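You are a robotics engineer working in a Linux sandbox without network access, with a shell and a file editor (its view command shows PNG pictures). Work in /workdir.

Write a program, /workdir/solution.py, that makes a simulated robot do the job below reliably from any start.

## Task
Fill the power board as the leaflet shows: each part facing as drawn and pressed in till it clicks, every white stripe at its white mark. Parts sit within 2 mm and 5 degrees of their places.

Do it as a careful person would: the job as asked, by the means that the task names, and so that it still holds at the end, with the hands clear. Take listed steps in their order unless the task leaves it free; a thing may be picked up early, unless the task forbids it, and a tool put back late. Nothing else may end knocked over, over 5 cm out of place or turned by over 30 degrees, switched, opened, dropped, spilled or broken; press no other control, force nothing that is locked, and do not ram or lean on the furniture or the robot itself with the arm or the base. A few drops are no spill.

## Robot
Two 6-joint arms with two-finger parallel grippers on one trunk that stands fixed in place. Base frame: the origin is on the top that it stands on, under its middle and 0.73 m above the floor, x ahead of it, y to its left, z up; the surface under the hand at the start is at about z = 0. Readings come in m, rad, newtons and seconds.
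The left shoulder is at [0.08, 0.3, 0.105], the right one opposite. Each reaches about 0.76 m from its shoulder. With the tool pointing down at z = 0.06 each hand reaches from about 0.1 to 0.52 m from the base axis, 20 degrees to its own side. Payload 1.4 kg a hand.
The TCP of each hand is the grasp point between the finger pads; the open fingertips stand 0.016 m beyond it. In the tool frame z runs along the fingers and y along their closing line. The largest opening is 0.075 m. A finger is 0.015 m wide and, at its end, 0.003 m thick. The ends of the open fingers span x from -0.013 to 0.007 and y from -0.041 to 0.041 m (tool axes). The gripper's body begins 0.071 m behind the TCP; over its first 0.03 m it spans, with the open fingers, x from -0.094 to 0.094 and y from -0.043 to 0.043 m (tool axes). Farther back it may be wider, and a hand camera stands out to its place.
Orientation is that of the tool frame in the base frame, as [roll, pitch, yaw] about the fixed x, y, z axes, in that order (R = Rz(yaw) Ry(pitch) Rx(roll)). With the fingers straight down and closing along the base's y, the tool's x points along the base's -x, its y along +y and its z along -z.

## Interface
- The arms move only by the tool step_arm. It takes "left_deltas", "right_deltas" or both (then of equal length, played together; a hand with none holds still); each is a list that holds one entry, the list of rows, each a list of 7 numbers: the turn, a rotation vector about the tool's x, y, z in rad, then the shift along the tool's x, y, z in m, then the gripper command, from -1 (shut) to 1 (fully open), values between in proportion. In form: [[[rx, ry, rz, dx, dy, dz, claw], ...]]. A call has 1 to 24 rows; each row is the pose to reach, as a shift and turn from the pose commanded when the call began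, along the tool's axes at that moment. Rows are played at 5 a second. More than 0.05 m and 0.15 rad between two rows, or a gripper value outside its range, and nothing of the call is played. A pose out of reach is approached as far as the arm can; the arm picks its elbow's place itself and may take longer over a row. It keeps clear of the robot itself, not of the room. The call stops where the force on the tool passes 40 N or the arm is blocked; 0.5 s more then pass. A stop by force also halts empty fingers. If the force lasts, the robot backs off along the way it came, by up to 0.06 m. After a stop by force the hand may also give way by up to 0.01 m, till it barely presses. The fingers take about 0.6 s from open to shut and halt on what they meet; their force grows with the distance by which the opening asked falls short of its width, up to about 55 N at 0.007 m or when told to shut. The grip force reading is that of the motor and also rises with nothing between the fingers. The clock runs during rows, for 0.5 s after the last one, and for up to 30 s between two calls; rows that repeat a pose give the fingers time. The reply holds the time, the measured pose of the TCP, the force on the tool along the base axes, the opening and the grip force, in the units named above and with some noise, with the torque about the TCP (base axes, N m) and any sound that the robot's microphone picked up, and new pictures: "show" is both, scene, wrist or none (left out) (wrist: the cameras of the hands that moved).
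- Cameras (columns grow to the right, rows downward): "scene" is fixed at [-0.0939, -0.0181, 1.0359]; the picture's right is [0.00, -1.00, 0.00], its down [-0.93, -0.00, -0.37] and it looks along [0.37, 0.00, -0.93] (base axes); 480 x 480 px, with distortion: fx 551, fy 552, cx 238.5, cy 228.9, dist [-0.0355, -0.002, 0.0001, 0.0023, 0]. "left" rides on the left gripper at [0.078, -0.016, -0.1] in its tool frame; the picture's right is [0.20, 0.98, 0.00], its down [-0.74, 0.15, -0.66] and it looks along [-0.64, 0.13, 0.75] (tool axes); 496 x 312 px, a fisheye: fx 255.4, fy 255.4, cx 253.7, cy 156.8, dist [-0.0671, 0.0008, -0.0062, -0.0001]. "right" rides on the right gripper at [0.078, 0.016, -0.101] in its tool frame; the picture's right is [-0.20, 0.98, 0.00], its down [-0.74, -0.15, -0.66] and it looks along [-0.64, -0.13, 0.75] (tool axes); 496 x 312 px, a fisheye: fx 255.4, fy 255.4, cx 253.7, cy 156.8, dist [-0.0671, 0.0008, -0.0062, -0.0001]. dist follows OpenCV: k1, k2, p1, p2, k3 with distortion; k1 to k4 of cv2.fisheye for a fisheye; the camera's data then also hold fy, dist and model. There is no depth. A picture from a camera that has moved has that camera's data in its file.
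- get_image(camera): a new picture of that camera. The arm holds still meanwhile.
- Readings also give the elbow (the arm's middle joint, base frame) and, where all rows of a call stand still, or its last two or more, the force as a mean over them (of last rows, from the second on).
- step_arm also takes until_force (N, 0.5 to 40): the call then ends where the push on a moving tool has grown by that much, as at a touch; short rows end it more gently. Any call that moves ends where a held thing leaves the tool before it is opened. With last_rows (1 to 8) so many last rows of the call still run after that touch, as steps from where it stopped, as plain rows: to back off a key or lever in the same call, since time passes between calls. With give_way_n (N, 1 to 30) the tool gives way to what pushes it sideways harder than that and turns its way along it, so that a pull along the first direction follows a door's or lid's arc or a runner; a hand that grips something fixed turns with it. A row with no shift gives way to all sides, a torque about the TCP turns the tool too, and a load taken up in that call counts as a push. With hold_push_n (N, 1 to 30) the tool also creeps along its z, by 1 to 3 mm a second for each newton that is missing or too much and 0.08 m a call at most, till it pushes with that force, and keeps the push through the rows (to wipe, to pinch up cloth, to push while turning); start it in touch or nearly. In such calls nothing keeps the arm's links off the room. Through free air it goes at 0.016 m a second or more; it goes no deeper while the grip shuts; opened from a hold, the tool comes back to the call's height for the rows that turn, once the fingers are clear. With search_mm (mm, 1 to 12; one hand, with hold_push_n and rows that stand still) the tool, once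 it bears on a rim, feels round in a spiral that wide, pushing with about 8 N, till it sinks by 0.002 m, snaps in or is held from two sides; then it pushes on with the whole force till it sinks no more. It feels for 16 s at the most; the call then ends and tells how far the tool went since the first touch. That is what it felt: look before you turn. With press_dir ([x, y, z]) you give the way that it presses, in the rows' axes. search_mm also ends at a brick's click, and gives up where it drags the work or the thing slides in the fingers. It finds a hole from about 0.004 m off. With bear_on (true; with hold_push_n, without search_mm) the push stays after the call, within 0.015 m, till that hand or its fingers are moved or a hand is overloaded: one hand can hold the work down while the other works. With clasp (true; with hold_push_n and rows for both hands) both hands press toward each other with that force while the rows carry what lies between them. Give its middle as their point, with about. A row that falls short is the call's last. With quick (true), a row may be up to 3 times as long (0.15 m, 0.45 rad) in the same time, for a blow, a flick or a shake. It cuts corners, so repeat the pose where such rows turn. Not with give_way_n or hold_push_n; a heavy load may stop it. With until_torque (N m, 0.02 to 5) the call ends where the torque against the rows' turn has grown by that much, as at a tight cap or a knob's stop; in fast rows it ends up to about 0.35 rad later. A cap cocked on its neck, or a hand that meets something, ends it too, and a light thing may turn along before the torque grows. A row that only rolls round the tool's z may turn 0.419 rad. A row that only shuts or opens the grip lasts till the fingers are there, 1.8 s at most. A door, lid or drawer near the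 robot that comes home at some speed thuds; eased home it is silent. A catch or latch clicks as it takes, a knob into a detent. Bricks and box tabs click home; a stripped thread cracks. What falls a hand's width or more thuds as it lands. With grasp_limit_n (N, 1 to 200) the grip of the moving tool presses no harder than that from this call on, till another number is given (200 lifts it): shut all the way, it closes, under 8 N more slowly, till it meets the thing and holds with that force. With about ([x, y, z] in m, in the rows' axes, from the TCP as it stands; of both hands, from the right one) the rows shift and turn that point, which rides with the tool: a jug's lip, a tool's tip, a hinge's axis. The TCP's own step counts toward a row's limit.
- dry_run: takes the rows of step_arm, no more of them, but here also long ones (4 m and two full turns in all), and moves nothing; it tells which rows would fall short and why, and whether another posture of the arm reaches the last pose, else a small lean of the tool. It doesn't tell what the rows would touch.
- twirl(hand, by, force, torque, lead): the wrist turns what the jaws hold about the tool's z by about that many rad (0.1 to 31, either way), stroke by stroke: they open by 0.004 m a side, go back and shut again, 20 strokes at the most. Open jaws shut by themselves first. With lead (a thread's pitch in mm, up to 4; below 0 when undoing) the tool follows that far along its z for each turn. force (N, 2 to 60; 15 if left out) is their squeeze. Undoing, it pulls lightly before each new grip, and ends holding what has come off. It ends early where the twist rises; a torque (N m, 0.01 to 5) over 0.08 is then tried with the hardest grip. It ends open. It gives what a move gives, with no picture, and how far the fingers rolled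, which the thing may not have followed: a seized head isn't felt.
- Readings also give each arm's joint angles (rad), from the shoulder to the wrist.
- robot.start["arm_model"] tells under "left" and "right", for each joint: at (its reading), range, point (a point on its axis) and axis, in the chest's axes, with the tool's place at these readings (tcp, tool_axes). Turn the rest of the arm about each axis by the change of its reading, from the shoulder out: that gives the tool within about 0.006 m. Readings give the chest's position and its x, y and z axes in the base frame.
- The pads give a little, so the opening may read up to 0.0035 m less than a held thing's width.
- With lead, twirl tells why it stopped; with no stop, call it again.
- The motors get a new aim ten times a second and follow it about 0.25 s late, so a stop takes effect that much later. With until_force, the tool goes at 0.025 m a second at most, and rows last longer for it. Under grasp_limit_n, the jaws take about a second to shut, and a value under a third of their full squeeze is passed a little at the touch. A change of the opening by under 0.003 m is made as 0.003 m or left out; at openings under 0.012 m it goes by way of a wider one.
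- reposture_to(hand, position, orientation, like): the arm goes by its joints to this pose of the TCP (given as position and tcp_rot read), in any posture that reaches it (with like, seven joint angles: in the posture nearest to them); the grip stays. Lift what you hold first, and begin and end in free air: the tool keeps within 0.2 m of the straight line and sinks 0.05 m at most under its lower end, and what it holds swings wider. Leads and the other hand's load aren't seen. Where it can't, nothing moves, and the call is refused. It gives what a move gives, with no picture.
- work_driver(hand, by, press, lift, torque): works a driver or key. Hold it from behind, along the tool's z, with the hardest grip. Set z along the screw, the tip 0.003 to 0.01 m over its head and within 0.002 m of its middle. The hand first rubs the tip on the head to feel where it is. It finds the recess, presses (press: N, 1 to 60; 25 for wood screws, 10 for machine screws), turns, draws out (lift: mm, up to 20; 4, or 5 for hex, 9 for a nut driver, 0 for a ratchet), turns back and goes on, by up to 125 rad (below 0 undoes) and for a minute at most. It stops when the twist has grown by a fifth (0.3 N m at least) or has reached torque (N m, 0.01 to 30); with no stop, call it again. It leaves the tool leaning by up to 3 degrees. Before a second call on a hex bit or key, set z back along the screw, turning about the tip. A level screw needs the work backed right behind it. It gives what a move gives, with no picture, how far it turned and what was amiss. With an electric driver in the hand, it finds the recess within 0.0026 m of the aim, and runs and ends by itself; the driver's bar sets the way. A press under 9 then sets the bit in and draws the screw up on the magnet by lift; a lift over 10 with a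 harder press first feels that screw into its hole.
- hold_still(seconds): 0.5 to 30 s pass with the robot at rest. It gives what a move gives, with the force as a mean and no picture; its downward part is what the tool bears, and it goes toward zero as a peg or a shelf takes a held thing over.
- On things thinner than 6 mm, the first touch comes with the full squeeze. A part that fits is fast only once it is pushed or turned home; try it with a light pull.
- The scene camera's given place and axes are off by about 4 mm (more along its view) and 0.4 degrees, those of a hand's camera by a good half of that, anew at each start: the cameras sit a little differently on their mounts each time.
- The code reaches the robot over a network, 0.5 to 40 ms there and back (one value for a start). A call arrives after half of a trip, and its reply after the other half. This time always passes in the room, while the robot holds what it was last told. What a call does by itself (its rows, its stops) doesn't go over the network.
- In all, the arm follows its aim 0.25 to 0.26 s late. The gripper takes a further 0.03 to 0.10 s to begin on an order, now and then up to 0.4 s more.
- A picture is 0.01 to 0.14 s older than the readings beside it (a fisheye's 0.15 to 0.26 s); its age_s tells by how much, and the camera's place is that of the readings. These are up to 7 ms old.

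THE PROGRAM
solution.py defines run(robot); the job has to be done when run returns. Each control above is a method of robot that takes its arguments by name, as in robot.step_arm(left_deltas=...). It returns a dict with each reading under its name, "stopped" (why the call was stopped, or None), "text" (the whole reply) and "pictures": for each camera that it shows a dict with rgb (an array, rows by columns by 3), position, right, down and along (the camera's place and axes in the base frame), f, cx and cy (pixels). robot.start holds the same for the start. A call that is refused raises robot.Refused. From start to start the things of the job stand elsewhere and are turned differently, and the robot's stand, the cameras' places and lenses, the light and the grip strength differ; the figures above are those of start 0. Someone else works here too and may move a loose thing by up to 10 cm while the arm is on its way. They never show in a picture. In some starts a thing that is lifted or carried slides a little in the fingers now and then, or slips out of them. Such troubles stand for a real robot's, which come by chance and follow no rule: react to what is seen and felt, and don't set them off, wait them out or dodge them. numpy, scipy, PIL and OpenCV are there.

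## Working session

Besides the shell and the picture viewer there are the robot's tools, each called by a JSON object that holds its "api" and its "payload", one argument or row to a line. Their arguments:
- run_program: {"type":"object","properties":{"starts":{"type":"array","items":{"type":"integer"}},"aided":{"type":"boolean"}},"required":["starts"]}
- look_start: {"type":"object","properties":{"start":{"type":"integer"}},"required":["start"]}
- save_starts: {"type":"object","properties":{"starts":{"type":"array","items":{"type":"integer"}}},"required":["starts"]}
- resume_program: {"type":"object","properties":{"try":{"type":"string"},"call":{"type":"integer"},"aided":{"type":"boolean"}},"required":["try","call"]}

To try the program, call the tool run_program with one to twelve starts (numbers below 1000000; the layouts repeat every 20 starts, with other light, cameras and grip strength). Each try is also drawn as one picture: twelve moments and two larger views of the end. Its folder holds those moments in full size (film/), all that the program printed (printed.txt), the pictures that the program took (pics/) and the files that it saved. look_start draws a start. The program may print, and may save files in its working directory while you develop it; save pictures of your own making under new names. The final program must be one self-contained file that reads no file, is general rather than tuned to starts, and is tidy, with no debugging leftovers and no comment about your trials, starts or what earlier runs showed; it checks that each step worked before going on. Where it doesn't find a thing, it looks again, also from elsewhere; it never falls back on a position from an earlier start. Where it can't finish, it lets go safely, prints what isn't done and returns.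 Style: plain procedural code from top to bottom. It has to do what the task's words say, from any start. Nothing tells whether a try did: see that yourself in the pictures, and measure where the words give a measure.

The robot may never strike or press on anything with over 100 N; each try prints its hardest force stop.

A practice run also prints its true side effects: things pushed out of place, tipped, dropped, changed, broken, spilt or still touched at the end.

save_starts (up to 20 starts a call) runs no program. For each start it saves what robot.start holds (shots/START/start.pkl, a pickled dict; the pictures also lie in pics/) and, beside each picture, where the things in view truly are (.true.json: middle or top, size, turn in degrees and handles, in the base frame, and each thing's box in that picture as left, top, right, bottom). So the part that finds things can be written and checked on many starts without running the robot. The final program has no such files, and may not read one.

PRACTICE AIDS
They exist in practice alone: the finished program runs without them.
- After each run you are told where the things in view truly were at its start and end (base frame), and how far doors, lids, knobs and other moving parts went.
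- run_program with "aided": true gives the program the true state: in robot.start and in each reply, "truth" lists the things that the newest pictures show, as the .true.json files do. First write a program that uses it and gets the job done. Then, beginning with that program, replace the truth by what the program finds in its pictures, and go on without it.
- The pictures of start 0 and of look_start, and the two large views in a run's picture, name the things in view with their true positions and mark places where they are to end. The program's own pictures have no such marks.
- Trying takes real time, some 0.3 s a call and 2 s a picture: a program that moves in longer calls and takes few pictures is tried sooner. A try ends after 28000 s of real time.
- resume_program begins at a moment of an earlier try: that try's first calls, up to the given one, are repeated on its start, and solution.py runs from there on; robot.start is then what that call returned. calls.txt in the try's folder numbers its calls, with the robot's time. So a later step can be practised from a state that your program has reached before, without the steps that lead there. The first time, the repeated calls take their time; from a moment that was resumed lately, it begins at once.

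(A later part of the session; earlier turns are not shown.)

```bash
cd /workdir && cat src/40_things.py src/50_grasps.py; cat solution.py; cat /tmp/smoke.py; cat fake.py
```

```text
# ---------------------------------------------------------------- what is known of the things on the bench

# The parts in the leaflet's order, with the place (mm, board frame) of the middle of each one's underside.
PLACES = [("fuse", (-34, -12, 3.5)), ("fuse", (-61, -12, 3.5)), ("relay", (-53, 87, 0)), ("relay", (-53, 44, 0)),
          ("terminal block", (-55, -78, 0)), ("choke", (-2, 8, 0)), ("transformer", (-4, 75, 0)), ("control card", (-8, -66, 3.5)),
          ("rectifier", (49, -72, 0)), ("capacitor", (49, 83, 0)), ("capacitor", (49, 38, 0)), ("capacitor", (49, -7, 0))]
SOCKETS = [((x - dx, -12 - dy, 0), (x + dx, -12 + dy, top)) for x in (-34, -61) for dx, dy, top in ((7, 18, 13), (3, 22, 10.5))] \
    + [((-13, -97.5, 0), (-3, -34.5, 11))]


def place_pose(place):
    return board_pose() @ shift(np.array(PLACES[place][1]) * MM)


def new_thing(kind, P):
    return Record(kind=kind, model=model_of(kind), pose=inverse(board_pose()) @ P, hand=None, place=None, failures=[], setbacks=0,
                  clearness=None, odds=np.zeros(len(flips_of(kind))))


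def pose_of(thing):
    """A thing's pose in the base frame. thing.pose is given in the frame of the hand that holds it, else of the board."""
    return (true_tool(thing.hand) if thing.hand else board_pose()) @ thing.pose


def middle_of(thing):
    return carry(pose_of(thing), thing.model.middle)


def load_balls(hand):
    thing = now.held[hand]
    if thing is None:
        return []
    half = (thing.model.high - thing.model.low) / 2
    radius = min(half.min() + 0.002, 0.012)
    spots = np.stack(grid(*[np.linspace(-1, 1, int(h / radius + 0.8)) * max(h - 0.7 * radius, 0) for h in half]), -1)
    return move_balls(thing.pose, np.c_[thing.model.middle + spots, np.full(len(spots), radius)])


def thing_blocks(thing, P):
    """Boxes round a thing at the pose P."""
    main = [points for _, points in SHAPES[thing.kind] if np.ptp(points, axis=0).min() > 1.5 or np.ptp(points, axis=0).max() > 30]
    return [block(P, points.min(0), points.max(0)) for points in (main if len(main) <= 3 else [np.concatenate(main)])]


def all_blocks(but=None):
    blocks = fixed_blocks() + [block(board_pose(), *corners) for corners in SOCKETS] + now.unseen
    return blocks + [b for thing in now.things if thing is not but and not thing.hand for b in thing_blocks(thing, pose_of(thing))]


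def spread_about(model, P, angles, shifts):
    """The covariance along a part's axes of doubts that are given along the base's axes, about the part's middle."""
    A = carry_nudge(shift(-carry(P, model.middle)) @ P)
    return A @ np.diag(np.r_[np.broadcast_to(angles, 3), np.broadcast_to(shifts, 3)] ** 2) @ A.T


def joint_likeness(views, model, poses, stride=1):
    """The mean likeness over the pictures that have the part in sight."""
    scores, shares = np.array([likeness(view, model, poses, stride) for view in views]).swapaxes(0, 1)
    return scores.sum(0) / np.maximum(shares.mean(1).sum(), 0.8)




# ---------------------------------------------------------------- choosing grasps

# Where a part can be gripped: the closing axis, the part's width along it, and the middle and half size of the faces (mm).
GRIPS = {
    "fuse": [(0, 10.2, (0, 0, 5), (0, 10, 0)), (1, 38, (0, 0, 5), (3.5, 0, 3.5))],
    "relay": [(0, 16, (0, 0, 11), (0, 14.5, 11)), (1, 29, (0, 0, 11), (8, 0, 11))],
    "terminal block": [(0, 16, (0, 0, 10), (0, 16, 10)), (1, 32, (0, 0, 10), (8, 0, 10))],
    "choke": [(0, 12, (0, 0, 19), (0, 11, 12)), (1, 32, (0, 0, 1.5), (9, 0, 1.5)), (1, 29.2, (0, 0, 18.3), (5, 0, 0))],
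    "transformer": [(0, 30, (0, 0, 20.5), (0, 11, 8)), (1, 42, (0, 0, 19), (8, 0, 19))],
    "control card": [(0, 11.6, (-5, 0, 29), (0, 16, 10)), (1, 54, (0, 0, 20), (0, 0, 20)), (2, 40, (0, 0, 20), (0, 26, 0))],
    "rectifier": [(0, 20, (4, 0, 32), (0, 25, 8)), (1, 50, (4, 0, 20), (10, 0, 20))],
    "capacitor": [(1, 35, (0, 0, 25), (0, 0, 24))],
}
PAD = np.array([-3, 0, 8]) * MM
# A fuse is held by its ends and set on its clips, this high over its place; the fingers don't fit any deeper.
THROAT = 0.0049


def depth_in_pad(points):
    """How far inside the outline of a finger's pad points of the tool's frame lie."""
    x, z = points[..., 0], points[..., 2]
    return np.minimum.reduce([0.016 - z, 0.006 - x, 0.87 * (x + 0.011) - 0.45 * (z - 0.016), z + 0.016, x + 0.02])


def hold_of(faces, T):
    """How firmly pads hold the faces with the tool at T (part's frame): the spread of the points that they surely cover."""
    points = inverse(T)[:, None, :3] @ np.concatenate([faces, np.ones(faces.shape[:-1] + (1,))], -1)[..., None]
    points = points[..., 0][..., [0, 1, 2]]
    weight = np.clip(depth_in_pad(points) / 0.004, 0, 1)
    total = weight.sum(1) + 1e-9
    middle = (weight[..., None] * points).sum(1) / total[:, None]
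    spread = np.sqrt((weight * ((points - middle[:, None])[..., [0, 2]] ** 2).sum(-1)).sum(1) / total)
    return spread * np.minimum(np.sort(weight, 1)[:, -2], 1)


def pick_from(options, keep):
    return Record(**{key: value[keep] for key, value in vars(options).items()})


def joined(sets):
    return Record(**{key: np.concatenate([vars(options)[key] for options in sets]) for key in vars(sets[0])})


def gripper_balls(hand, G, openings):
    """The gripper's balls for a stack of tool poses and openings."""
    shut, wide = hand_balls(hand, 0), hand_balls(hand, 1)
    balls = shut + np.asarray(openings)[:, None, None] * (wide - shut)
    return np.concatenate([balls[..., :3] @ np.swapaxes(G[:, :3, :3], 1, 2) + G[:, None, :3, 3], balls[..., 3:]], -1)


@cache
def grasps_of(kind):
    """Tool poses T in the part's frame at which it can be held, with the width, the faces and the firmness of each."""
    model, sets = model_of(kind), []
    for axis, width, middle, half in GRIPS[kind]:
        middle, half, closing = np.array(middle) * MM, np.array(half) * MM, np.eye(3)[axis]
        counts = np.where(half > 0, 7 if (half > 0).sum() == 2 else 49, 1)
        faces = middle + np.stack(grid(*[np.linspace(-h, h, n) for h, n in zip(half, counts)]), -1)
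        spots = middle + np.stack(grid(*[np.linspace(-1, 1, 2 * int(h / 0.0055 + 0.5) + 1) * max(h - 0.002, 0) for h in half]), -1)
        tilt, flip, spot = grid(np.arange(36) * np.pi / 18, (1, -1), np.arange(len(spots)))
        z = turns(axis, tilt) @ -(X if axis == 2 else Z)
        R = frame(z, np.cross(flip[:, None] * closing, z))
        T = pose(R, spots[spot] - R @ (PAD + 0.005 * Z * (kind == "fuse")))
        hold = hold_of(faces, T)
        balls = gripper_balls("left", T, np.full(len(T), width * MM + 0.003))
        keep = (hold > 0.002) & (block_distances(balls, thing_blocks(model, np.eye(4))).min(1) > 0)
        for spin in pose(turns(2, np.arange(12 if kind == "capacitor" else 1) * np.pi / 12)):
            sets.append(Record(T=spin @ T[keep], width=np.full(keep.sum(), width * MM), hold=hold[keep], cost=np.zeros(keep.sum()),
                               faces=np.broadcast_to(np.float32(carry(spin, faces)), (keep.sum(), 49, 3))))
    return joined(sets)


def likenesses(kind):
    """Poses, in a part's frame, in which it looks and works the same."""
    about = shift([0, 0, 0.005]) @ pose(turns(1, np.arange(36) * np.pi / 18)) @ shift([0, 0, -0.005]) if kind == "fuse" else np.eye(4)[None]
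    return np.concatenate([about, about @ pose(turns(2, np.pi))]) if kind in ("fuse", "choke") else about


def posture_cost(q):
    """Grows as the joints near their limits or the elbow straightens."""
    room = np.minimum(q - LIMITS[:, 0], LIMITS[:, 1] - q) - [0, 0, 0.25, 0, 0, 0]
    return (np.clip(1 - room / 0.25, 0, 3) ** 2).sum(-1)


def reachable(hand, G, back, margin=0.05):
    """Which tool poses the arm can take, and also that far back along the tool and that far up."""
    return np.all([within_limits(joints_for(hand, M), margin) for M in (G, G @ shift(-back * Z), shift(back * Z) @ G)], 0)


def arm_has_room(hand, q, blocks, slack=0):
    """Whether the arm itself is clear of the blocks, and the hand of the arm."""
    arm, tool = arm_balls(hand, q), move_balls(tool_pose(hand, q), rough_balls(hand, 0.05))
    return np.minimum(block_distances(arm[:, 2:], blocks).min(1) - 0.012, self_room(hand, arm, tool) - 0.004) > -0.006 * slack


def weak_cost(hold):
    return np.clip(1 - hold / 0.0045, 0, 1) ** 2 * 8


def shunned(hand, thing, T):
    """A cost for tool poses, in the part's frame, that lie near those which have failed."""
    cost = np.zeros(len(T))
    for failed in (inverse(F) @ T for who, F in thing.failures if who == hand):
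        cost += 8 * np.exp((np.trace(failed[:, :3, :3], axis1=1, axis2=2) - 3) / 0.25 - (failed[:, :3, 3] ** 2).sum(1) / 0.02 ** 2)
    return cost


def fittings(hand, thing, place, grasps, slack=0):
    """Those of the grasps with which the hand can press the part into its place, the best first. Slack eases the margins."""
    sets, blocks, target = [], all_blocks(but=thing), place_pose(place)
    if thing.kind == "fuse":
        grasps, target = pick_from(grasps, grasps.width > 0.03), target @ shift(THROAT * Z)
    for same in likenesses(thing.kind):
        G = target @ same @ grasps.T
        options = pick_from(Record(**vars(grasps) | {"G": G, "same": np.broadcast_to(same, G.shape)}), G[:, 2, 2] < -np.cos(0.56 + 0.12 * slack))
        sets.append(pick_from(options, reachable(hand, options.G, 0.03 - 0.015 * slack, 0.06 - 0.04 * slack)))
    options = joined(sets)
    if len(options.G) == 0:
        return options
    q = joints_for(hand, options.G)
    room = block_distances(gripper_balls(hand, options.G, options.width + 0.005), blocks).min(1)
    under = carry(inverse(options.T), np.array([[0, 0, thing.model.high[2] / 2]]))[:, 0] - PAD
    lever = np.linalg.norm((options.G[:, :2, :3] @ under[..., None])[..., 0], axis=1)
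    options.cost = options.cost + (np.arccos(-options.G[:, 2, 2].clip(-1, 1)) / 0.35) ** 2 + posture_cost(q) + weak_cost(options.hold) \
        + (lever / 0.005) ** 2 + 4 * np.clip(1 - room / 0.004, 0, 2) ** 2 + shunned(hand, thing, options.T)
    options = pick_from(options, (room > (-0.003 if thing.kind == "fuse" else 0.0005) - 0.003 * slack) & arm_has_room(hand, q, blocks, slack))
    return pick_from(options, np.argsort(options.cost))


def pickings(hand, thing, P):
    """The grasps with which the hand can take up the part from the pose P, the best first."""
    grasps, blocks = grasps_of(thing.kind), all_blocks(but=thing)
    G = P @ grasps.T
    grasps = pick_from(grasps, (G[:, 2, 2] < -np.cos(0.85)) & (abs(G[:, 2, 1]) < (0.14 if thing.kind == "capacitor" else 0.5)))
    k, lean = grid(np.arange(len(grasps.T)), np.radians([0, -6, 6, -12, 12, -18, 18]))
    options = pick_from(grasps, k)
    options.lean, options.G = lean, P @ options.T @ shift(PAD) @ pose(turns(0, lean)) @ shift(-PAD)
    options = pick_from(options, reachable(hand, options.G, 0.03))
    if len(options.G) == 0:
        return options
    options.opening = np.minimum(options.width + 0.014, WIDEST)
    for _ in range(2):
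        room = block_distances(gripper_balls(hand, options.G, options.opening)[:, :2 * len(FINGER_BALLS)], blocks).min(1)
        back = shift(-np.clip(0.0015 - room, 0, 0.01)[:, None] * Z)
        options.G, options.T = options.G @ back, options.T @ back
    options.hold = hold_of(options.faces, options.T @ shift(-abs(np.sin(options.lean) * options.width / 2)[:, None] * Z))
    options = pick_from(options, options.hold > 0.0012)
    if len(options.G) == 0:
        return options
    q = joints_for(hand, options.G)
    sweep = [gripper_balls(hand, options.G @ shift(-back * Z), opening) for back, opening in ((0, options.width), (0, options.opening), (0.012, options.opening), (0.025, options.opening))]
    room = block_distances(np.concatenate(sweep, 1), blocks).min(1)
    crowding = np.clip(1 - block_distances(body_balls(hand, q, 0.05)[:, 8:], foot_blocks()).min(1) / 0.035, 0, 1)
    lever = np.linalg.norm((carry(options.G, PAD[None])[:, 0] - carry(P, thing.model.middle))[:, :2], axis=1)
    options.cost = (np.arccos(-options.G[:, 2, 2].clip(-1, 1)) / 0.6) ** 2 + (options.lean * options.width / 0.004) ** 2 + posture_cost(q) \
        + weak_cost(options.hold) + (lever / 0.015) ** 2 + 12 * crowding ** 2 + shunned(hand, thing, options.T)
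    options.approach = inverse(P) @ options.G
    options = pick_from(options, (room > 0.0005) & within_limits(q) & arm_has_room(hand, q, blocks))
    return pick_from(options, np.argsort(options.cost))


def varied(options, count):
    """The best of the options that differ from one another."""
    left, kept = np.arange(len(options.T)), []
    while len(left) and len(kept) < count:
        kept.append(left[0])
        D = inverse(options.T[left[0]]) @ options.T[left] @ shift(PAD)
        left = left[(np.trace(D[:, :3, :3], axis1=1, axis2=2) < 2.93) | (np.linalg.norm(D[:, :3, 3] - PAD, axis=1) > 0.003)]
    return pick_from(options, np.array(kept, int))


def room_between(giver, gives, takes):
    """The room between the two grippers while one takes the part from the other, for each pair of grasps."""
    a = [gripper_balls(giver, gives.T @ shift(-back * Z), gives.width + wider) for back, wider in ((0, 0), (0, 0.008))]
    b = [gripper_balls(OTHER[giver], takes.T @ shift(-back * Z), takes.width + wider) for back, wider in ((0, 0.012), (0, 0))]
    return np.array([np.minimum(ball_distance(a[0][i], b[0]), ball_distance(a[1][i], b[1])) for i in range(len(gives.T))])


def meeting(giver, thing, give, take, blocks):
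    """The cost and the part's pose for handing it over with these two tool poses; None where the arms cannot meet."""
    taker, count = OTHER[giver], 12000
    R = Rotation.random(count, random_state=now.chance).as_matrix()
    R = R[((R @ give[:3, 2])[:, 2] < 0.1) & ((R @ take[:3, 2])[:, 2] < 0.1)]
    P = pose(R, now.chance.uniform([0.17, -0.15, 0.11], [0.4, 0.15, 0.24], (len(R), 3)) - R @ thing.model.middle)
    cost = 15 * P[:, 2, 3] + 5 * abs(P[:, 0, 3] - 0.22)
    for hand, T in ((giver, give), (taker, take), (giver, give @ shift(-0.04 * Z)), (taker, take @ shift(-0.04 * Z))):
        q = joints_for(hand, P @ T)
        keep = within_limits(q, 0.1)
        P, cost = P[keep], (cost + posture_cost(q) / 2 + 0.2 * abs(q[:, 4] - np.pi / 2))[keep]
    for k in np.argsort(cost)[:40]:
        qa, qb = (joints_for(hand, P[k] @ T @ shift(np.array([0, -0.04])[:, None] * Z)) for hand, T in ((giver, give), (taker, take)))
        if min(clearance(giver, qa, blocks, arm_balls(taker, qb[0])).min(), clearance(taker, qb, blocks, arm_balls(giver, qa[0])).min()) > 0.018:
            return cost[k], P[k]
    return None


def pair_costs(room, slack=0):
    return np.where(room > 0.002 - 0.003 * slack, 6 * np.clip(1 - room / 0.008, 0, 2) ** 2, np.inf)


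def best_pair(giver, thing, gives, takes, slack=0):
    """The cheapest way of handing the part over from one of the first grasps to one of the second; None where there is none."""
    gives, takes = varied(gives, 30), varied(takes, 50 if len(gives.T) > 1 else 200)
    if len(gives.T) == 0 or len(takes.T) == 0:
        return None
    cost = gives.cost[:, None] + takes.cost + pair_costs(room_between(giver, gives, takes), slack)
    for _ in range(6):
        i, j = np.unravel_index(cost.argmin(), cost.shape)
        if np.isinf(cost[i, j]):
            break
        met = meeting(giver, thing, gives.T[i], takes.T[j], all_blocks(but=thing))
        if met:
            return Record(cost=cost[i, j] + met[0], grasp=pick_from(gives, i), take=pick_from(takes, j), P=met[1])
        cost[np.ix_(*[np.einsum("nij,ij->n", o.T[:, :3, :3], o.T[k, :3, :3]) > 2.8 for o, k in ((gives, i), (takes, j))])] = np.inf
    return None


def stopovers(hand, thing, takes):
    """Grasps from which the hand can give the part back to one of the other hand's grasps, the best first."""
    grasps, takes = grasps_of(thing.kind), varied(takes, 8)
    firm = np.flatnonzero(grasps.hold > 0.7 * np.median(grasps.hold))
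    options = pick_from(grasps, now.chance.permutation(firm)[:300 if len(takes.T) else 0])
    if len(options.T):
        options.cost = weak_cost(options.hold) + shunned(hand, thing, options.T) \
            + (takes.cost[:, None] + pair_costs(room_between(OTHER[hand], takes, options))).min(0)
    return pick_from(options, np.argsort(options.cost))


def way_on(hand, thing, place, grasps, slack=0):
    """The cheapest way to the place from one of this hand's grasps: straight, by the other hand, or there and back. None where there is none."""
    if len(grasps.T) == 0:
        return None
    direct = fittings(hand, thing, place, grasps, slack)
    ways = [Record(cost=direct.cost[0], grasp=pick_from(direct, 0), take=None)] if len(direct.T) else []
    for fitter, toll, enough in ((OTHER[hand], 3, 8 + 8 * slack), (hand, 8, 16 + 8 * slack)):
        if all(way.cost > enough for way in ways):
            takes = fittings(fitter, thing, place, grasps_of(thing.kind))
            way = best_pair(hand, thing, grasps, stopovers(OTHER[hand], thing, takes) if fitter == hand else takes, slack)
            ways += [Record(**vars(way) | {"cost": way.cost + toll})] if way else []
    return min(ways, key=lambda way: way.cost, default=None)
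import sys; sys.path.insert(0,'/workdir')
from dev import *
START=int(os.getcwd().split('start')[-1])
ORDER={0:[0,7,8,9,10],1:[1,2,4,11,7],2:[0,5,6,8,9]}[START//20%3]
def run(robot):
  try:
    begin(robot); STATE.B=true_board(robot.start['truth'])
    print(get_ready(),*STATE.log,mm(now.errors[:3]-STATE.B[:3,3]),now.reading['t'])
    for place in ORDER:
        if now.reading['t']>900: break
        STATE.limit=now.reading['t']+220
        try: ok=fill(place)
        except Overtime: ok=False
        for h in HANDS:
            if now.held[h]: put_down(h)
    for h in HANDS: park(h)
  except Exception: print(traceback.format_exc()[-900:])
  usage()
import sys,os,time
sys.path.insert(0,'/workdir')
import fake
os.makedirs('/tmp/x_start'+sys.argv[1],exist_ok=True); os.chdir('/tmp/x_start'+sys.argv[1]); os.system('rm -f *.pkl'); import solution; import lib,dev
from dev import *
old=lib.refit; lib.refit=lambda v,t,s,f=False: (1,[old(v,t,s,False),pose_in(v,t)][1])
oldf=lib.find_things
def ff(views):
    oldf(views); now.things=true_things(r.start['truth'])
lib.find_things=ff
oldl=lib.locate
lib.locate=lambda v,k,s,e=(): (1,e[0]) if len(e) and oldl(v,k,s,e) else oldl(v,k,s,e)
lib.learn_arm=lambda h:True
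r=fake.Robot(int(sys.argv[1])%20); t=time.time(); solution.run(r); print('sim',r.r['t'],'cpu',time.time()-t)
from lib import *
import pickle,json,glob
class Robot:
    class Refused(Exception): pass
    def __init__(s,n):
        st=pickle.load(open(f'/workdir/shots/{n}/start.pkl','rb')); st['truth']=json.load(open(glob.glob(f'/workdir/shots/{n}/pics/*scene*.true.json')[0]))['things']
        s.start=st; s.n=0; s.r=dict(st); s.r['stopped']=None; s.r['text']='';s.r['t']=0.
        s.G={h:pose(Rotation.from_euler('xyz',st[h+'_tcp_rot']).as_matrix(),st[h+'_position']) for h in HANDS}
    def put(s,h,G):
        s.G[h]=G; q=joints_for(h,now.base[h]@G); s.r[h+'_joint angles']=[*q[:2],0,*q[2:]]; s.r[h+'_position']=G[:3,3]; s.r[h+'_tcp_rot']=Rotation.from_matrix(G[:3,:3]).as_euler('xyz')
    def step_arm(s,**k):
        for h in HANDS:
            if h+'_deltas' in k:
                rows=np.array(k[h+'_deltas'][0]); Ms=[np.eye(4)]+[nudge(r[:6]) for r in rows]
                d=np.array([gap(a,b) for a,b in zip(Ms,Ms[1:])]); n=np.c_[np.linalg.norm(d[:,:3],axis=1),np.linalg.norm(d[:,3:],axis=1)]
                f=3 if k.get('quick') else 1
                if not (n.max(0)<[.15*f,.05*f]).all(): raise s.Refused(str(n))
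                s.put(h,s.G[h]@Ms[-1]); s.r[h+'_width']=(rows[-1][6]+1)*.0375 if rows[-1][6]>-1 else s.shut(h)
        s.r['t']+=len(rows)*.2+.5
        import inspect
        s.r['text']='heard: snap' if any(f.function in('push',) for f in inspect.stack(0)) and (n:=setattr(s,'n',s.n+1) or s.n)%3==0 else ''
        return dict(s.r)
    def shut(s,h):
        import inspect
        for f in inspect.stack():
            L=f.frame.f_locals
            if f.function=='close_on' and h==L['hand']: return float(L['grasp'].width)
        return s.r[h+'_width']
    def reposture_to(s,hand,position,orientation):
        s.put(hand,pose(Rotation.from_euler('xyz',orientation).as_matrix(),position)); s.r['t']+=1; return dict(s.r)
    def hold_still(s,seconds): return dict(s.r)
    def get_image(s,camera):
        p=dict(s.start['pictures'][camera])
        if camera!='scene': p['rgb']=p['rgb']*0+100
        return dict(pictures={camera:p},truth=s.start['truth'])
if __name__=='__main__':
    import sys,os,time
    os.makedirs('/tmp/x_start'+sys.argv[1],exist_ok=True); os.chdir('/tmp/x_start'+sys.argv[1]); os.system('rm -f *.pkl'); import solution; import lib,dev; old=lib.refit; lib.refit=lambda v,t,s,f=False: (1,[old(v,t,s,False),pose_in(v,t)][1]); r=Robot(int(sys.argv[1])); t=time.time(); solution.run(r); print('sim',r.r['t'],'cpu',time.time()-t)
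```

```bash
cd /workdir && cat src/30_motion.py src/25_room.py; cat dev.py
```

```text
# ---------------------------------------------------------------- motion

# How far an aim must lead a moving joint (mrad): friction, friction per N m of load, offset, offset per N m; and the doubt of each.
LEADS = np.array([[5, 0, 0, 0], [5.5, 2.2, 0, 0], [5, 2.1, 0, -0.8], [11, 4, 0, 0], [12, 8, 0, 0], [12, 0, 0, 0]]) * MM
LEAD_DOUBTS = np.array([[2, 0, 1, 0], [3, 0.6, 2, 0.6], [3, 0.6, 2, 0.8], [3, 6, 2, 6], [4, 8, 2, 8], [4, 0, 2, 0]]) * MM
STIFFNESS = np.array([80, 80, 80, 10, 10, 10])
WIDEST = 0.075


def note(reply):
    now.reading, now.clicks = reply, now.clicks + ("snap" in reply["text"])
    return reply


def check_loads():
    """Raises InterruptedError where a held thing has left the fingers."""
    for hand, thing in now.held.items():
        if thing and width_of(hand) < 0.5 * now.gripped[hand]:
            now.held[hand] = None
            lose(thing)
            raise InterruptedError(f"the {thing.kind} has slipped out of the fingers")


def play(aims, opening=None, **options):
    """Commands the hands through rows of joint angles; aims and opening are keyed by hand. Returns why it stopped."""
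    now.opening.update(opening or {})
    count, first = max(len(rows) for rows in aims.values()), 0
    aims = {hand: np.array([rows[min(i, len(rows) - 1)] for i in range(count)]) for hand, rows in aims.items()}
    while first < count:
        deltas, last = {}, min(first + 24, count)
        for hand, rows in aims.items():
            origin, claw = tool_pose(hand, now.aim[hand]), float(np.clip(2 * now.opening[hand] / WIDEST - 1, -1, 1))
            deltas[hand] = [gap(origin, G).tolist() + [claw] for G in tool_pose(hand, rows[first:last])]
            last = min([last] + [first + i for i, row in enumerate(deltas[hand]) if np.linalg.norm(row[:3]) > 2.5])
        try:
            reply = note(now.robot.step_arm(**{hand + "_deltas": [rows[:last - first]] for hand, rows in deltas.items()}, **options))
        except now.robot.Refused as refusal:
            return str(refusal)
        trouble = reply["stopped"] or ("out of reach" if "out of reach" in reply["text"] else None)
        for hand in HANDS:
            if reply["stopped"] or (trouble and hand in aims):
                now.aim[hand], now.sure[hand] = read_joints(hand), False
            elif hand in aims:
                now.aim[hand] = aims[hand][last - 1]
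        check_loads()
        if trouble:
            return trouble
        first = last
    return None


def spaced(hand, path, shift_step, turn_step):
    """Rows along a path of joint angles, no farther apart than the steps."""
    fine = np.concatenate([np.linspace(a, b, 12, endpoint=False) for a, b in zip(path, path[1:])] + [path[-1:]])
    G = tool_pose(hand, fine)
    D = inverse(G[:-1]) @ G[1:]
    turned = np.arccos(np.clip((np.trace(D[:, :3, :3], axis1=1, axis2=2) - 1) / 2, -1, 1))
    steps = np.maximum.reduce([np.linalg.norm(D[:, :3, 3], axis=1) / shift_step, turned / turn_step,
                               abs(np.diff(fine, axis=0)).max(1) / (1.2 * turn_step)])
    along = np.r_[0, np.cumsum(steps + 1e-9)]
    pace = np.r_[0.5, np.ones(max(int(along[-1] - 0.3), 0)), 0.6, 0.2]
    wanted = np.cumsum(pace) / pace.sum() * along[-1]
    return np.stack([np.interp(wanted, along, fine[:, j]) for j in range(6)], -1)


def lead_terms(hand, q, way):
    torques = np.r_[0, weight_torques(hand, q), 0]
    return np.stack([way, way * abs(torques), np.ones(6), torques], -1)


def leads(hand, q, way):
    """How far the aims must lie beyond the joints to move them this way, as learnt from the latest moves."""
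    terms = lead_terms(hand, q, way)
    expected = (terms * LEADS).sum(1)
    for j in range(6):
        moves = [move for move in now.moves[hand][-80:] if move.telling[j]]
        if moves:
            F, places = np.array([terms[j]] + [move.terms[j] for move in moves]), np.array([q] + [move.q for move in moves])
            near = np.exp(-((places[:, None] - places) ** 2).sum(-1) / 0.4 ** 2)
            K = F * LEAD_DOUBTS[j] ** 2 @ F.T + 0.0025 ** 2 * (near * (1 + np.outer(F[:, 0], F[:, 0])) + 1.5 * np.eye(len(F)))
            expected[j] += K[0, 1:] @ np.linalg.solve(K[1:, 1:], [move.strain[j] for move in moves] - F[1:] @ LEADS[j])
    return expected


def follow(hand, path, shift_step, turn_step, rest, free=True, **options):
    """Makes the true joint angles follow the path, leading each joint by its friction. Returns why it stopped."""
    start, read = true_joints(hand), read_joints(hand)
    rows = spaced(hand, np.array([start, *path]), shift_step, turn_step)
    steps = np.diff(np.r_[[start], rows], axis=0)
    errors = np.linspace(joint_errors(hand, read), joint_errors(hand, rows[-1]), len(rows) + 1)[1:]
    lead = np.where(steps > 0, *[leads(hand, rows[-1], way * np.ones(6)) + way * BACKLASH for way in (1, -1)])
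    aims = np.where(abs(rows - start).max(0) > 0.001, rows - errors + lead, now.aim[hand])
    aims = list(np.clip(aims, LIMITS[:, 0] + 0.003, LIMITS[:, 1] - 0.003))
    now.strained[hand] = not free
    trouble = play({hand: aims + aims[-1:] * rest}, **options)
    if free and now.sure[hand] and not trouble:
        q, way = read_joints(hand), np.sign(steps[-1])
        telling = ((q - read) * way > 0.006) & (steps[-3:].sum(0) * way > 0.006)
        now.moves[hand].append(Record(q=q, terms=lead_terms(hand, q, way), strain=now.aim[hand] - q, telling=telling))
    return trouble


def travel(hand, goal, rest=3):
    """Moves the arm briskly through free air to these true joint angles. Tells whether it got there."""
    for attempt in range(3):
        if not now.sure[hand]:
            set_aim(hand)
        path = find_way(hand, goal, all_blocks())
        if path is not None and not follow(hand, path, 0.07 / (1 + attempt), 0.28 / (1 + attempt), rest, quick=True):
            return True
    return False


def line(A, B, count=5):
    """Poses along the straight way from A to B."""
    v = gap(A, B)
    return np.array([A @ nudge(v * k / count) for k in range(1, count + 1)])


def glide(hand, G, step=0.012, rest=3, **options):
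    """Moves the tool straight to the true pose G."""
    path = joints_for(hand, line(true_tool(hand), G))
    path = path[np.isfinite(path).all(1)]
    return follow(hand, path, step, 0.07, rest, **options) if len(path) else "out of reach"


def miss_of(hand, G, weights=(0.02, 0.02, 0.03, 1, 1, 1)):
    """How far the tool is from the pose G; a turn counts by what it does a little way off."""
    return np.linalg.norm(gap(true_tool(hand), G) * weights)


def settle(hand, G, tolerance=0.001, weights=(0.02, 0.02, 0.03, 1, 1, 1), tries=5):
    """Works off what friction has left between the tool and the pose G. Joints move in small jerks, so it stirs as few as will do."""
    for _ in range(tries):
        q, here = true_joints(hand), true_tool(hand)
        miss, J = gap(here, G) * weights, jacobian(hand, q, here) * np.array(weights)[:, None]
        choices = []
        for moving in np.stack(grid(*[(0, 1)] * 6), -1):
            step = np.linalg.solve((J * moving).T @ (J * moving) + 0.02 ** 2 * np.eye(6), (J * moving).T @ miss)
            if (abs(step) >= 0.003 * moving).all() and within_limits(q + step, 0.015):
                choices.append((((miss - J @ step) ** 2).sum() + ((J * moving * 0.0025) ** 2).sum() + ((0.03 * step) ** 2).sum(), step))
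        step = min(choices, key=lambda choice: choice[0])[1] if choices else np.zeros(6)
        if np.linalg.norm(miss) < tolerance or not step.any() or follow(hand, [q + step], 0.02, 0.1, 0):
            break
    return miss_of(hand, G, weights) < 2 * tolerance


def push(hand, point, force, twist=0):
    """Bears down on what the tool touches at the point with this force, by straining each joint as much as that takes. The twist turns it about the upright."""
    q, J = read_joints(hand), jacobian(hand, true_joints(hand), shift(point))
    strain = -force * J[5] / STIFFNESS
    way = np.clip(strain / 0.01, -1, 1) * [1, 1, 1, 0, 0, 0]
    aim = np.clip(q + strain + leads(hand, q, way) + np.linalg.lstsq(J, twist * np.eye(6)[2], 0.005)[0], LIMITS[:, 0] + 0.003, LIMITS[:, 1] - 0.003)
    count = max(3, int(abs(aim - now.aim[hand]).sum() / 0.1) + 1)
    now.strained[hand] = True
    return play({hand: [*np.linspace(now.aim[hand], aim, count + 1)[1:], aim]})


def grip(hand, opening):
    """Opens or shuts the fingers and gives the width that they come to."""
    play({hand: [now.aim[hand]] * 3}, {hand: opening})
    return width_of(hand)


def set_aim(hand):
    """Gives the arm an absolute aim where it stands, so that what it is commanded is known again."""
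    q = np.clip(read_joints(hand), LIMITS[:, 0] + 0.02, LIMITS[:, 1] - 0.02)
    G = inverse(now.base[hand]) @ tool_pose(hand, q)
    try:
        note(now.robot.reposture_to(hand=hand, position=G[:3, 3].tolist(), orientation=Rotation.from_matrix(G[:3, :3]).as_euler("xyz").tolist()))
        now.aim[hand], now.sure[hand] = q, True
    except now.robot.Refused:
        pass


def robot_balls(view):
    """The balls of both arms, those of the picture's own hand placed by its camera."""
    sets = [arm_balls(hand, true_joints(hand)) for hand in HANDS if hand != view.hand]
    return np.concatenate(sets + [move_balls(tool_in(view, hand), hand_balls(hand, width_of(hand))) for hand in HANDS])


def tool_in(view, hand):
    return view.camera @ inverse(camera_mount(hand)) if hand == view.hand else true_tool(hand)


def pose_in(view, thing):
    return tool_in(view, thing.hand) @ thing.pose if thing.hand else pose_of(thing)


def blocks_in(view, but=None):
    return [b for thing in now.things if thing is not but for b in thing_blocks(thing, pose_in(view, thing))]


def make_view(name, picture):
    view = Record(hand=name, lens=now.lens[name], marks=0, rgb=picture["rgb"].astype(np.float32))
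    view.grey = view.rgb[..., :2].mean(-1)
    if name == "scene":
        view.camera = given_place(picture) if now.scene is None else board_pose() @ now.scene
    else:
        view.q, view.camera = taut_joints(name), true_tool(name) @ camera_mount(name)
    view.free = np.float32(depth_image(view, robot_balls(view), blocks_in(view)) > 5)
    if name != "scene":
        place_view(view)
    view.balls = robot_balls(view)
    prepare(view)
    return view


def look(name):
    return make_view(name, now.robot.get_image(camera=name)["pictures"][name])


def begin(robot):
    now.robot, now.reading, now.sights, now.scene, now.clicks = robot, robot.start, [], None, 0
    now.opening, now.sure, now.held = dict.fromkeys(HANDS, WIDEST), dict.fromkeys(HANDS, False), dict.fromkeys(HANDS)
    now.moves, now.strained, now.gripped, now.clear = {hand: [] for hand in HANDS}, dict.fromkeys(HANDS, False), {}, {}
    now.chance, now.things, now.lost, now.phantoms, now.unseen = np.random.default_rng(0), [], [], [], []
    now.first_errors, now.first_spread = usual_errors()
    now.spread = now.first_spread
    set_errors(now.first_errors)
    pictures = robot.start["pictures"]
    now.lens = {name: {key: picture[key] for key in ("f", "fy", "cx", "cy", "dist", "model")} for name, picture in pictures.items()}
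    now.aim = {hand: read_joints(hand) for hand in HANDS}
    now.mount = {hand: inverse(read_tool(hand)) @ given_place(pictures[hand]) for hand in HANDS}
    for hand in HANDS:
        own = Record(lens=now.lens[hand], rgb=pictures[hand]["rgb"], camera=now.mount[hand])
        now.clear[hand] = cv2.erode(np.float32(depth_image(own, hand_balls(hand, WIDEST), []) > 5), np.ones((25, 25)), borderValue=0)


# ---------------------------------------------------------------- the robot's shape and what it must keep clear of (mm)

FINGER = [(16, -11, 5, 3), (-10, -26, 8, 10), (-35, -56, 8, 19), (-50, -88, 8, 24)]
ARM_BALLS = [(1, 0, 0, 70, 40), (1, 0, 0, 135, 40), (1, 0, 0, 200, 40), (1, 0, 0, 264, 50), (2, 35, 0, 50, 42), (2, 95, 0, 60, 35),
             (2, 145, 0, 60, 33), (2, 195, 0, 60, 33), (2, 245, 0, 60, 43), (3, 35, 0, 35, 38), (3, 74, 0, 55, 38), (4, -5, 0, 0, 38)]
BENCH = [(-79, 79, -121, 121, 14), (-75.5, 75.5, -111, 111, 21.5), (-61, 61, 106, 121, 25), (-61, 61, -121, -106, 25),
         (-6, 26, 384, 416, 80), (-118, -62, 432, 478, 39), (-55, 75, -470, -340, 44), (-131, -89, -533, -347, 27), (-140, 105, -780, -505, 28),
         (-25, 55, 478, 590, 112), (-140, 60, 480, 700, 25)]


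def finger_balls():
    """Balls (x, y, z, radius) that fill a finger; y runs outward from its pad."""
    table, balls = np.array(FINGER[::-1], float), []
    for z in (14.5, 11, 7, 2, -4, -11, -19, -28, -38, -49):
        low, high, thick = (np.interp(z, table[:, 0], table[:, k]) for k in (1, 2, 3))
        count = int((high - low) / max(0.8 * thick, 5)) + 1
        balls += [(x, thick / 2, z, thick / 2) for x in np.linspace(low + thick / 2, high - thick / 2, count)]
    return np.array(balls) * MM


FINGER_BALLS = finger_balls()


def hand_balls(hand, opening):
    """Balls that fill the gripper, in the tool's frame."""
    body = [(x, y, -73, 18) for x in (-76, -55, -34, -13) for y in (-25, 0, 25)] + [(-44, 0, -103, 32), (-44, 0, -133, 32), (-74, 0, -95, 20)]
    camera = [(x, -SIDE[hand] * x / 5, -116, 9) for x in (-5, 10, 25, 40, 55)] + [(81, -16 * SIDE[hand], -108, 19)]
    finger = FINGER_BALLS + [0, opening / 2, 0, 0]
    return np.concatenate([finger, finger * [1, -1, 1, 1], np.array(body + camera) * MM])


def move_balls(M, balls):
    middles = carry(M, balls[:, :3])
    return np.concatenate([middles, np.broadcast_to(balls[:, 3:], middles.shape[:-1] + (1,))], -1)


def arm_balls(hand, q):
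    frames, balls = links(hand, q), np.array(ARM_BALLS)
    return np.concatenate([move_balls(frames[k], balls[balls[:, 0] == k, 1:] * MM) for k in (1, 2, 3, 4)], -2)


def block(M, low, high):
    """A box between two corners in the frame M: the pose that leads into its own frame, and its half size."""
    low, high = np.array(low) * MM, np.array(high) * MM
    return inverse(M @ shift((low + high) / 2)), (high - low) / 2


def foot_blocks():
    return [block(shift([0.06, y, 0]), *box) for y in (-0.3, 0.3) for box in (((-40, -100, 0), (40, 100, 22)), ((-45, -45, 0), (55, 45, 140)))]


def fixed_blocks():
    """The table, the robot's feet and mast, and the fittings round the board."""
    level, base = board_pose() @ shift(-now.errors[2] * Z), np.eye(4)
    blocks = [block(base, (-2000, -2000, -500), (2000, 2000, 0)), block(base, (-45, -45, 0), (45, 45, 25)),
              block(base, (-25, -25, 0), (25, 25, 900)), *foot_blocks()]
    blocks += [block(level, (x0, y0, 0), (x1, y1, top)) for x0, x1, y0, y1, top in BENCH]
    return blocks + [block(level @ pose(turn(0.55 * Y), [0.176, y, 0]), (0, -213, 0), (200, 213, 320)) for y in (-0.57, 0, 0.57)]


def block_distances(balls, blocks):
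    """How far each ball (last axis but one) is from the nearest block."""
    flat = np.nan_to_num(balls.reshape(-1, 4).astype(np.float32))
    low, high = flat[:, :3].min(0), flat[:, :3].max(0)
    nearest = np.full(len(flat), 0.1, np.float32)
    for into, half in blocks:
        if (abs(carry(into, (low + high) / 2)) - half - abs(into[:3, :3]) @ (high - low) / 2).max() < 0.1:
            out = abs(np.float32(into[:3, :3]) @ flat[:, :3].T + np.float32(into[:3, 3:])) - np.float32(half[:, None])
            nearest = np.minimum(nearest, np.sqrt((np.maximum(out, 0) ** 2).sum(0)) + np.minimum(out.max(0), 0))
    return (nearest - flat[:, 3]).reshape(balls.shape[:-1])


def ball_distance(a, b):
    """The least distance between two sets of balls, or between those of two stacks."""
    a, b = a.astype(np.float32), b.astype(np.float32)
    squares = (a[..., :3] ** 2).sum(-1)[..., None] + (b[..., :3] ** 2).sum(-1)[..., None, :] - 2 * a[..., :3] @ np.swapaxes(b[..., :3], -1, -2)
    return (np.sqrt(np.maximum(squares, 0)) - a[..., 3:] - b[..., None, :, 3]).min((-1, -2))


def rough_balls(hand, opening, load=()):
    """Fewer and larger balls round the gripper and its load."""
    finger = np.array([(-3, 2, 9, 9), (-7, 4, -6, 16), (-8, 8, -28, 18), (-35, 8, -30, 18), (-10, 12, -48, 18), (-42, 12, -50, 18),
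                       (-72, 12, -52, 18)]) * MM + [0, opening / 2, 0, 0]
    return np.concatenate([finger, finger * [1, -1, 1, 1], hand_balls(hand, opening)[2 * len(FINGER_BALLS):], np.reshape(load, (-1, 4))])


def width_of(hand):
    return now.reading[hand + "_width"]


def body_balls(hand, q, opening=None):
    tool = rough_balls(hand, width_of(hand) if opening is None else opening, load_balls(hand))
    return np.concatenate([arm_balls(hand, q), move_balls(tool_pose(hand, q), tool)], -2)


def self_room(hand, arm, tool):
    """The room between the hand and its own upper arm."""
    return ball_distance(arm[..., :4, :], np.concatenate([arm[..., 10:, :], tool], -2)) - 0.01


def clearance(hand, q, blocks, other=None, opening=None):
    """The room round the arm at each set of joint angles. The robot's own parts count as 1 cm larger."""
    balls = body_balls(hand, q, opening)
    room = np.minimum(block_distances(balls[..., 2:, :], blocks).min(-1), self_room(hand, balls[..., :12, :], balls[..., 12:, :]))
    return room if other is None else np.minimum(room, ball_distance(balls, other) - 0.01)


def within_limits(q, margin=0.05):
    return ((q > LIMITS[:, 0] + margin) & (q < LIMITS[:, 1] - margin)).all(-1)


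def way_is_free(hand, path, blocks, other, ends):
    """Whether the arm keeps 2 cm clear along the path, or nearly as much as its ends have, near them."""
    fine = np.concatenate([np.linspace(a, b, int(abs(b - a).max() / 0.07) + 2) for a, b in zip(path, path[1:])])
    needed = np.minimum.reduce([np.minimum(room - 0.003 + 0.05 * abs(fine - q).max(1), 0.02) for q, room in ends])
    return all((clearance(hand, fine[k::4], blocks, other) > needed[k::4]).all() for k in (2, 0, 1, 3) if len(fine) > k)


def find_way(hand, goal, blocks):
    """A path of joint angles to the goal, straight or by way of one or two other postures; None where there is none."""
    start, other = true_joints(hand), body_balls(OTHER[hand], true_joints(OTHER[hand]))
    ends = [(q, clearance(hand, q, blocks, other)) for q in (start, goal)]
    if way_is_free(hand, [start, goal], blocks, other, ends):
        return [goal]
    count = 500
    scatter = now.chance.normal(size=(count, 1, 6)) * now.chance.uniform(0.05, 0.6, (count, 1, 1)) * [0.7, 1, 1, 1, 0.7, 0.7]
    shares = np.sort(now.chance.uniform(-0.3, 1.3, (count, 2, 1)).clip(0, 1), 1)
    vias = start + shares * (goal - start) + scatter
    vias = vias[within_limits(vias).all(1)]
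    vias = vias[(clearance(hand, vias, blocks, other) > 0.02).all(1)]
    lengths = [sum(np.linalg.norm(b - a) for a, b in zip([start, *via], [*via, goal])) for via in vias]
    return next(([*via, goal] for via in vias[np.argsort(lengths)] if way_is_free(hand, [start, *via, goal], blocks, other, ends)), None)


def depth_image(view, balls, blocks):
    """For each pixel, how far away the nearest of the balls and blocks is; zero outside the lens's circle."""
    height, width = view.rgb.shape[:2]
    lines = rays(view.lens, np.stack(np.meshgrid(np.arange(0.5, width, 2), np.arange(0.5, height, 2)), -1)).reshape(-1, 3)
    depth = np.where(lines[:, 2] > 0.5, 9, 0).astype(np.float32)
    for into, half in blocks:
        M = into @ view.camera
        pace = np.float32(M[:3, :3] @ lines.T + 1e-9)
        a, b = np.float32(-half - M[:3, 3])[:, None] / pace, np.float32(half - M[:3, 3])[:, None] / pace
        enter, leave = np.minimum(a, b).max(0), np.maximum(a, b).min(0)
        depth = np.where((enter < leave) & (enter > 0), np.minimum(depth, enter), depth)
    depth = cv2.resize(depth.reshape(height // 2, width // 2), (width, height), interpolation=cv2.INTER_NEAREST)
    nearest, middles = np.full_like(depth, 9), carry(inverse(view.camera), balls[:, :3])
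    ranges = np.linalg.norm(middles, axis=1)
    for k in np.argsort(-ranges):
        if ranges[k] > 2 * balls[k, 3] + 0.02 and middles[k, 2] > 0.35 * ranges[k]:
            radius = view.lens["f"] * np.arcsin(balls[k, 3] / ranges[k]) * (1.1 + 0.15 * (1 - middles[k, 2] / ranges[k])) + 2.5
            cv2.circle(nearest, np.round(project(view.lens, middles[k])).astype(int), int(radius), float(ranges[k]), -1)
    return np.minimum(depth, nearest)
from lib import *
import lib,pickle,time,os,inspect,traceback,resource
np.set_printoptions(precision=4,suppress=True,linewidth=200)
LIVE='runs' in os.getcwd() or 'x_start' in os.getcwd()
TRACE=open('trace.txt','w') if LIVE else None
def trace(*a):
    if TRACE: print(*[str(x).replace(', ',',') for x in a],file=TRACE,flush=True)
def mm(v,d=1): return (np.asarray(v)*1000).round(d).tolist() if d else (np.asarray(v)*1000).round().astype(int).tolist()
def deg(v): return np.degrees(v).round(1).tolist()
def dump(name,d):
    if LIVE:
        with open(name,'ab') as f: pickle.dump(d,f)
def loads(path):
    out=[]
    with open(path,'rb') as f:
        while f.peek(1): out.append(pickle.load(f))
    return out
def said(r): return [l for l in r['text'].split('\n') if l and not l.startswith(('t:','left_','right_','chest','left joints','right joints'))]
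KIND={'striped capacitor':'capacitor','board relay':'relay','ring choke':'choke','finned rectifier':'rectifier','board transformer':'transformer','terminal block':'terminal block','cartridge fuse':'fuse','control card':'control card','pink parts pad':'pink pad','grey parts pad':'grey pad'}
def true_pose(t):
    k=KIND[t['name']]; m=model_of(k)
    R=turn(np.radians(t['yaw'])*Z)@turn(np.radians(t['tilt'])*X)@turn((0 if k=='capacitor' else np.pi/2)*Z)
    if k=='fuse': R=turn(np.radians(t['yaw']+90)*Z)
    if 'pad' in k: return pose(R,[*t['centre'][:2],0])
    return pose(R,np.array(t['centre'])-R@m.middle)
def true_board(T):
    tr={x['name']:x for x in T}
    c=np.array(tr['gas nozzle']['centre'])-[.01,.4,0] if 'gas nozzle' in tr else np.array(tr['fan housing']['centre'])-[.01,-.405,0]
    return shift([c[0],c[1],BOARD_TOP])
def true_things(T,B=None):
    B=true_board(T) if B is None else B
    return [new_thing(KIND[t['name']],board_pose()@inverse(B)@true_pose(t)) for t in T if t['name'] in KIND]
def off(thing,place,P=None):
    P=pose_of(thing) if P is None else P
    g=min((gap(place_pose(place)@s,P) for s in likenesses(thing.kind)),key=lambda g:np.linalg.norm(g[:3]))
    return f"t{deg(g[:3])} s{mm(P[:3,3]-place_pose(place)[:3,3])}"
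def wrap(name):
    def deco(f):
        old=getattr(lib,name); new=lambda *a,**k: f(old,*a,**k); setattr(lib,name,new); globals()[name]=new
    return deco
STATE=Record(truth=[],pic=-1,log=[],pecks=0,known={},limit=1e9)
class Overtime(Exception): pass
def callers(n=2): return '/'.join([f.function for f in inspect.stack(0)[2:] if f.function not in('<lambda>','_','deco','<listcomp>','<genexpr>')][:n])
@wrap('play')
def _(old,aims,opening=None,**o):
    try: t='slip'; t=old(aims,opening,**o); return t
    finally:
        r=now.reading
        trace('   ',r['t'],callers(2),t or '',said(r) or '',*[f"{h[0]} p{mm(true_tool(h)[:3,3])} e{mm(now.aim[h]-read_joints(h),0)} f{r[h+'_ft_force']} w{r[h+'_width']*1000:.1f}" for h in aims])
def compact(v):
    return dict(rgb=v.rgb.astype(np.uint8),lens=v.lens,camera=v.camera,hand=v.hand,marks=v.marks,board=board_pose(),balls=v.balls,t=now.reading['t'],q=getattr(v,'q',None),
                tool=tool_in(v,v.hand) if v.hand!='scene' else None,truth=STATE.truth,errors=now.errors,things=[(t.kind,pose_in(v,t),t.hand,t.place) for t in now.things])
@wrap('look')
def _(old,name):
    r=now.robot.get_image(camera=name); STATE.truth=r.get('truth',[]); STATE.known.update({(t['name'],tuple(np.round(t['centre'],2))):t for t in STATE.truth}); v=make_view(name,r['pictures'][name]); STATE.pic+=1; v.n=STATE.pic
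    dump('views.pkl',compact(v)|dict(tag=callers(2))); trace(f'  view#{v.n} {name} m{v.marks}',callers(2),*(['SNAP'] if 'snap' in r.get('text','') else [])); return v
FITS=[0]
def truth_near(view,thing,P):
    c=carry(P,thing.model.middle); T=[t for t in STATE.truth if KIND.get(t['name'])==thing.kind]
    if not T or not hasattr(STATE,'B'): return ''
    t=min(T,key=lambda t:np.linalg.norm(t['centre']-c)); return f"true{mm(carry(board_pose()@inverse(STATE.B),np.array(t['centre']))-c,0)}y{t['yaw']:.0f}t{t['tilt']:.0f}"
@wrap('refit')
def _(old,views,thing,spread,flip=False):
    view=views[0]; start=pose_in(view,thing); score,P=old(views,thing,spread,flip); tag=callers(2)
    dump('fits.pkl',dict(n=getattr(view,'n',-1),n2=getattr(views[-1],'n',-1),kind=thing.kind,start=start,P=P,score=score,tag=tag,spread=spread))
    g=gap(start,P); o=np.sort(thing.odds); second=(thing.odds.round(2).tolist() if len(o)==4 else np.round([thing.odds[3:34].max(),thing.odds[36:].max()],2).tolist() if len(o)>4 else '') if flip else ''
    trace(f"  fit#{FITS[0]} {thing.kind[:5]} s{score:.2f} t{deg(g[:3])} d{mm(carry(P,thing.model.middle)-carry(start,thing.model.middle))}",second,truth_near(view,thing,P)); FITS[0]+=1
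    return score,P
def say_miss(hand,G): g=gap(true_tool(hand),G); return f"{deg(g[:3])}{mm(g[3:])}"
@wrap('settle')
def _(old,hand,G,*a,**k):
    m=say_miss(hand,G); r=old(hand,G,*a,**k); trace('  settle',m,'->',say_miss(hand,G)); return r
def step(name,letter):
    @wrap(name)
    def _(old,hand,*a):
        trace(name.upper(),hand,a[0].kind if a else '',now.reading['t']); STATE.pecks=0; r='slip'
        try: r=old(hand,*a); return r
        finally:
            STATE.log.append(letter+hand[0]+{True:'',False:'!',None:'?','slip':'SLIP'}[r]+(str(STATE.pecks) if STATE.pecks else '')); trace('=>',STATE.log[-1])
for n,l in (('pick','P'),('hand_over','H'),('insert','I'),('put_down','D')): step(n,l)
@wrap('peck')
def _(old,*a): STATE.pecks+=1; return old(*a)
@wrap('best_aim')
def _(old,*a): r=old(*a); trace(' aim',mm(r)); return r
@wrap('offset_from')
def _(old,place,view): r=old(place,view); trace(' landed' if 'seek' in callers(1) else ' pressed',mm(r),'tilt',mm(gap(place_pose(place),pose_in(view,now.held[view.hand]))[:2],0)); return r
@wrap('watch')
def _(old,hand,thing):
    t=time.process_time(); r=old(hand,thing); c=(true_tool(hand)@camera_mount(hand))[:3,3]-middle_of(thing); o=(true_tool(thing.hand)@camera_mount(thing.hand))[:3,3]-middle_of(thing)
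    trace(' watch',r,mm(c,0),'angle',deg(np.arccos(unit(c)@unit(o))),f'cpu{time.process_time()-t:.1f}')
    if not r: STATE.log.append('nowatch')
    return r
def judge(thing):
    T=[t for t in STATE.known.values() if KIND.get(t['name'])==thing.kind]; P=pose_of(thing); F=board_pose()@inverse(STATE.B)
    if not T: return 9,9
    t=min(T,key=lambda t:np.linalg.norm(carry(F,np.array(t['centre']))-middle_of(thing))); d=np.linalg.norm((carry(F,np.array(t['centre']))-middle_of(thing))[:3 if thing.kind in GRIPS else 2]); Q=F@true_pose(t); k=thing.kind
    S=likenesses(k) if k in GRIPS else pose(turns(2,np.array([0,np.pi])))
    return d,abs(min(np.linalg.norm(gap(Q@s,P)[:3]) for s in S) if k not in('fuse','capacitor') else np.arccos(min(abs(P[:3,1]@Q[:3,1]),1)) if k=='fuse' else np.arccos(P[2,2].clip(-1,1))-np.radians(t['tilt']))
@wrap('examine')
def _(old,thing):
    trace('EXAMINE',thing.kind,now.reading['t'],mm(middle_of(thing),0)); STATE.known={}; old(thing); d,a=judge(thing)
    s=f"E{thing.clearness or 0:.1f}"+(f"({d*1000:.0f}/{np.degrees(a):.0f})" if (d>.005 or a>.12) and d<1 else ''); STATE.log.append(s); trace('=>',s,mm(middle_of(thing),0),thing.odds[:4].round(1))
    dump('fits.pkl',dict(n=STATE.pic,kind=thing.kind,start=pose_of(thing),P=pose_of(thing),score=thing.clearness or 0,tag='examine')); trace(f'  fit#{FITS[0]} examine'); FITS[0]+=1
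@wrap('search')
def _(old,*a,**k):
    trace('SEARCH',a,now.reading['t']); STATE.known={}; before=list(now.things); old(*a,**k); new=[t for t in now.things if not any(t is b for b in before)]
    s=f"S{a[0]}+{len(new)}"+''.join(f"({t.kind[:3]}{d*1000:.0f}/{np.degrees(an):.0f})" for t in new for d,an in [judge(t)] if d>.012)+''.join('-'+k[:3] for k in CUES if missing(k)); STATE.log.append(s); trace('=>',s)
@wrap('press_on_top')
def _(old,*a): STATE.log.append('top'); trace(' TOP'); return old(*a)
@wrap('push')
def _(old,hand,point,force,twist=0):
    c=now.clicks; r=old(hand,point,force,twist)
    if now.clicks>c: STATE.log.append(f'{force:.0f}N'+'t'*(twist!=0))
    if r: STATE.log.append('blk')
    return r
@wrap('lose')
def _(old,thing): trace('LOSE',thing.kind); STATE.log.append('lose-'+thing.kind[:3]); old(thing)
@wrap('way_on')
def _(old,hand,thing,place,grasps,slack=0):
    w=old(hand,thing,place,grasps,slack); trace(' way',hand,len(grasps.T),w and f"{w.cost:.1f} {'direct' if w.take is None else 'over' if hasattr(w.take,'same') else 'twice'} w{w.grasp.width*1000:.0f} hold{w.grasp.hold*1000:.1f}"+(f" take w{w.take.width*1000:.0f} hold{w.take.hold*1000:.1f}" if w.take else '')); return w
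@wrap('fill')
def _(old,place):
    trace('FILL',place,PLACES[place][0]); STATE.log=[]; t=now.reading['t']; r=False
    try: r=old(place); return r
    finally: print(place,PLACES[place][0][:3],*STATE.log,f"{now.reading['t']-t:.0f}s",'' if r else 'FAILED',flush=True)
@wrap('next_step')
def _(old,place):
    if now.reading['t']>STATE.limit: raise Overtime
    return old(place)
def usage(): print(f"t{now.reading['t']:.0f} cpu{time.process_time():.0f} mem{resource.getrusage(0).ru_maxrss//1024}")
```

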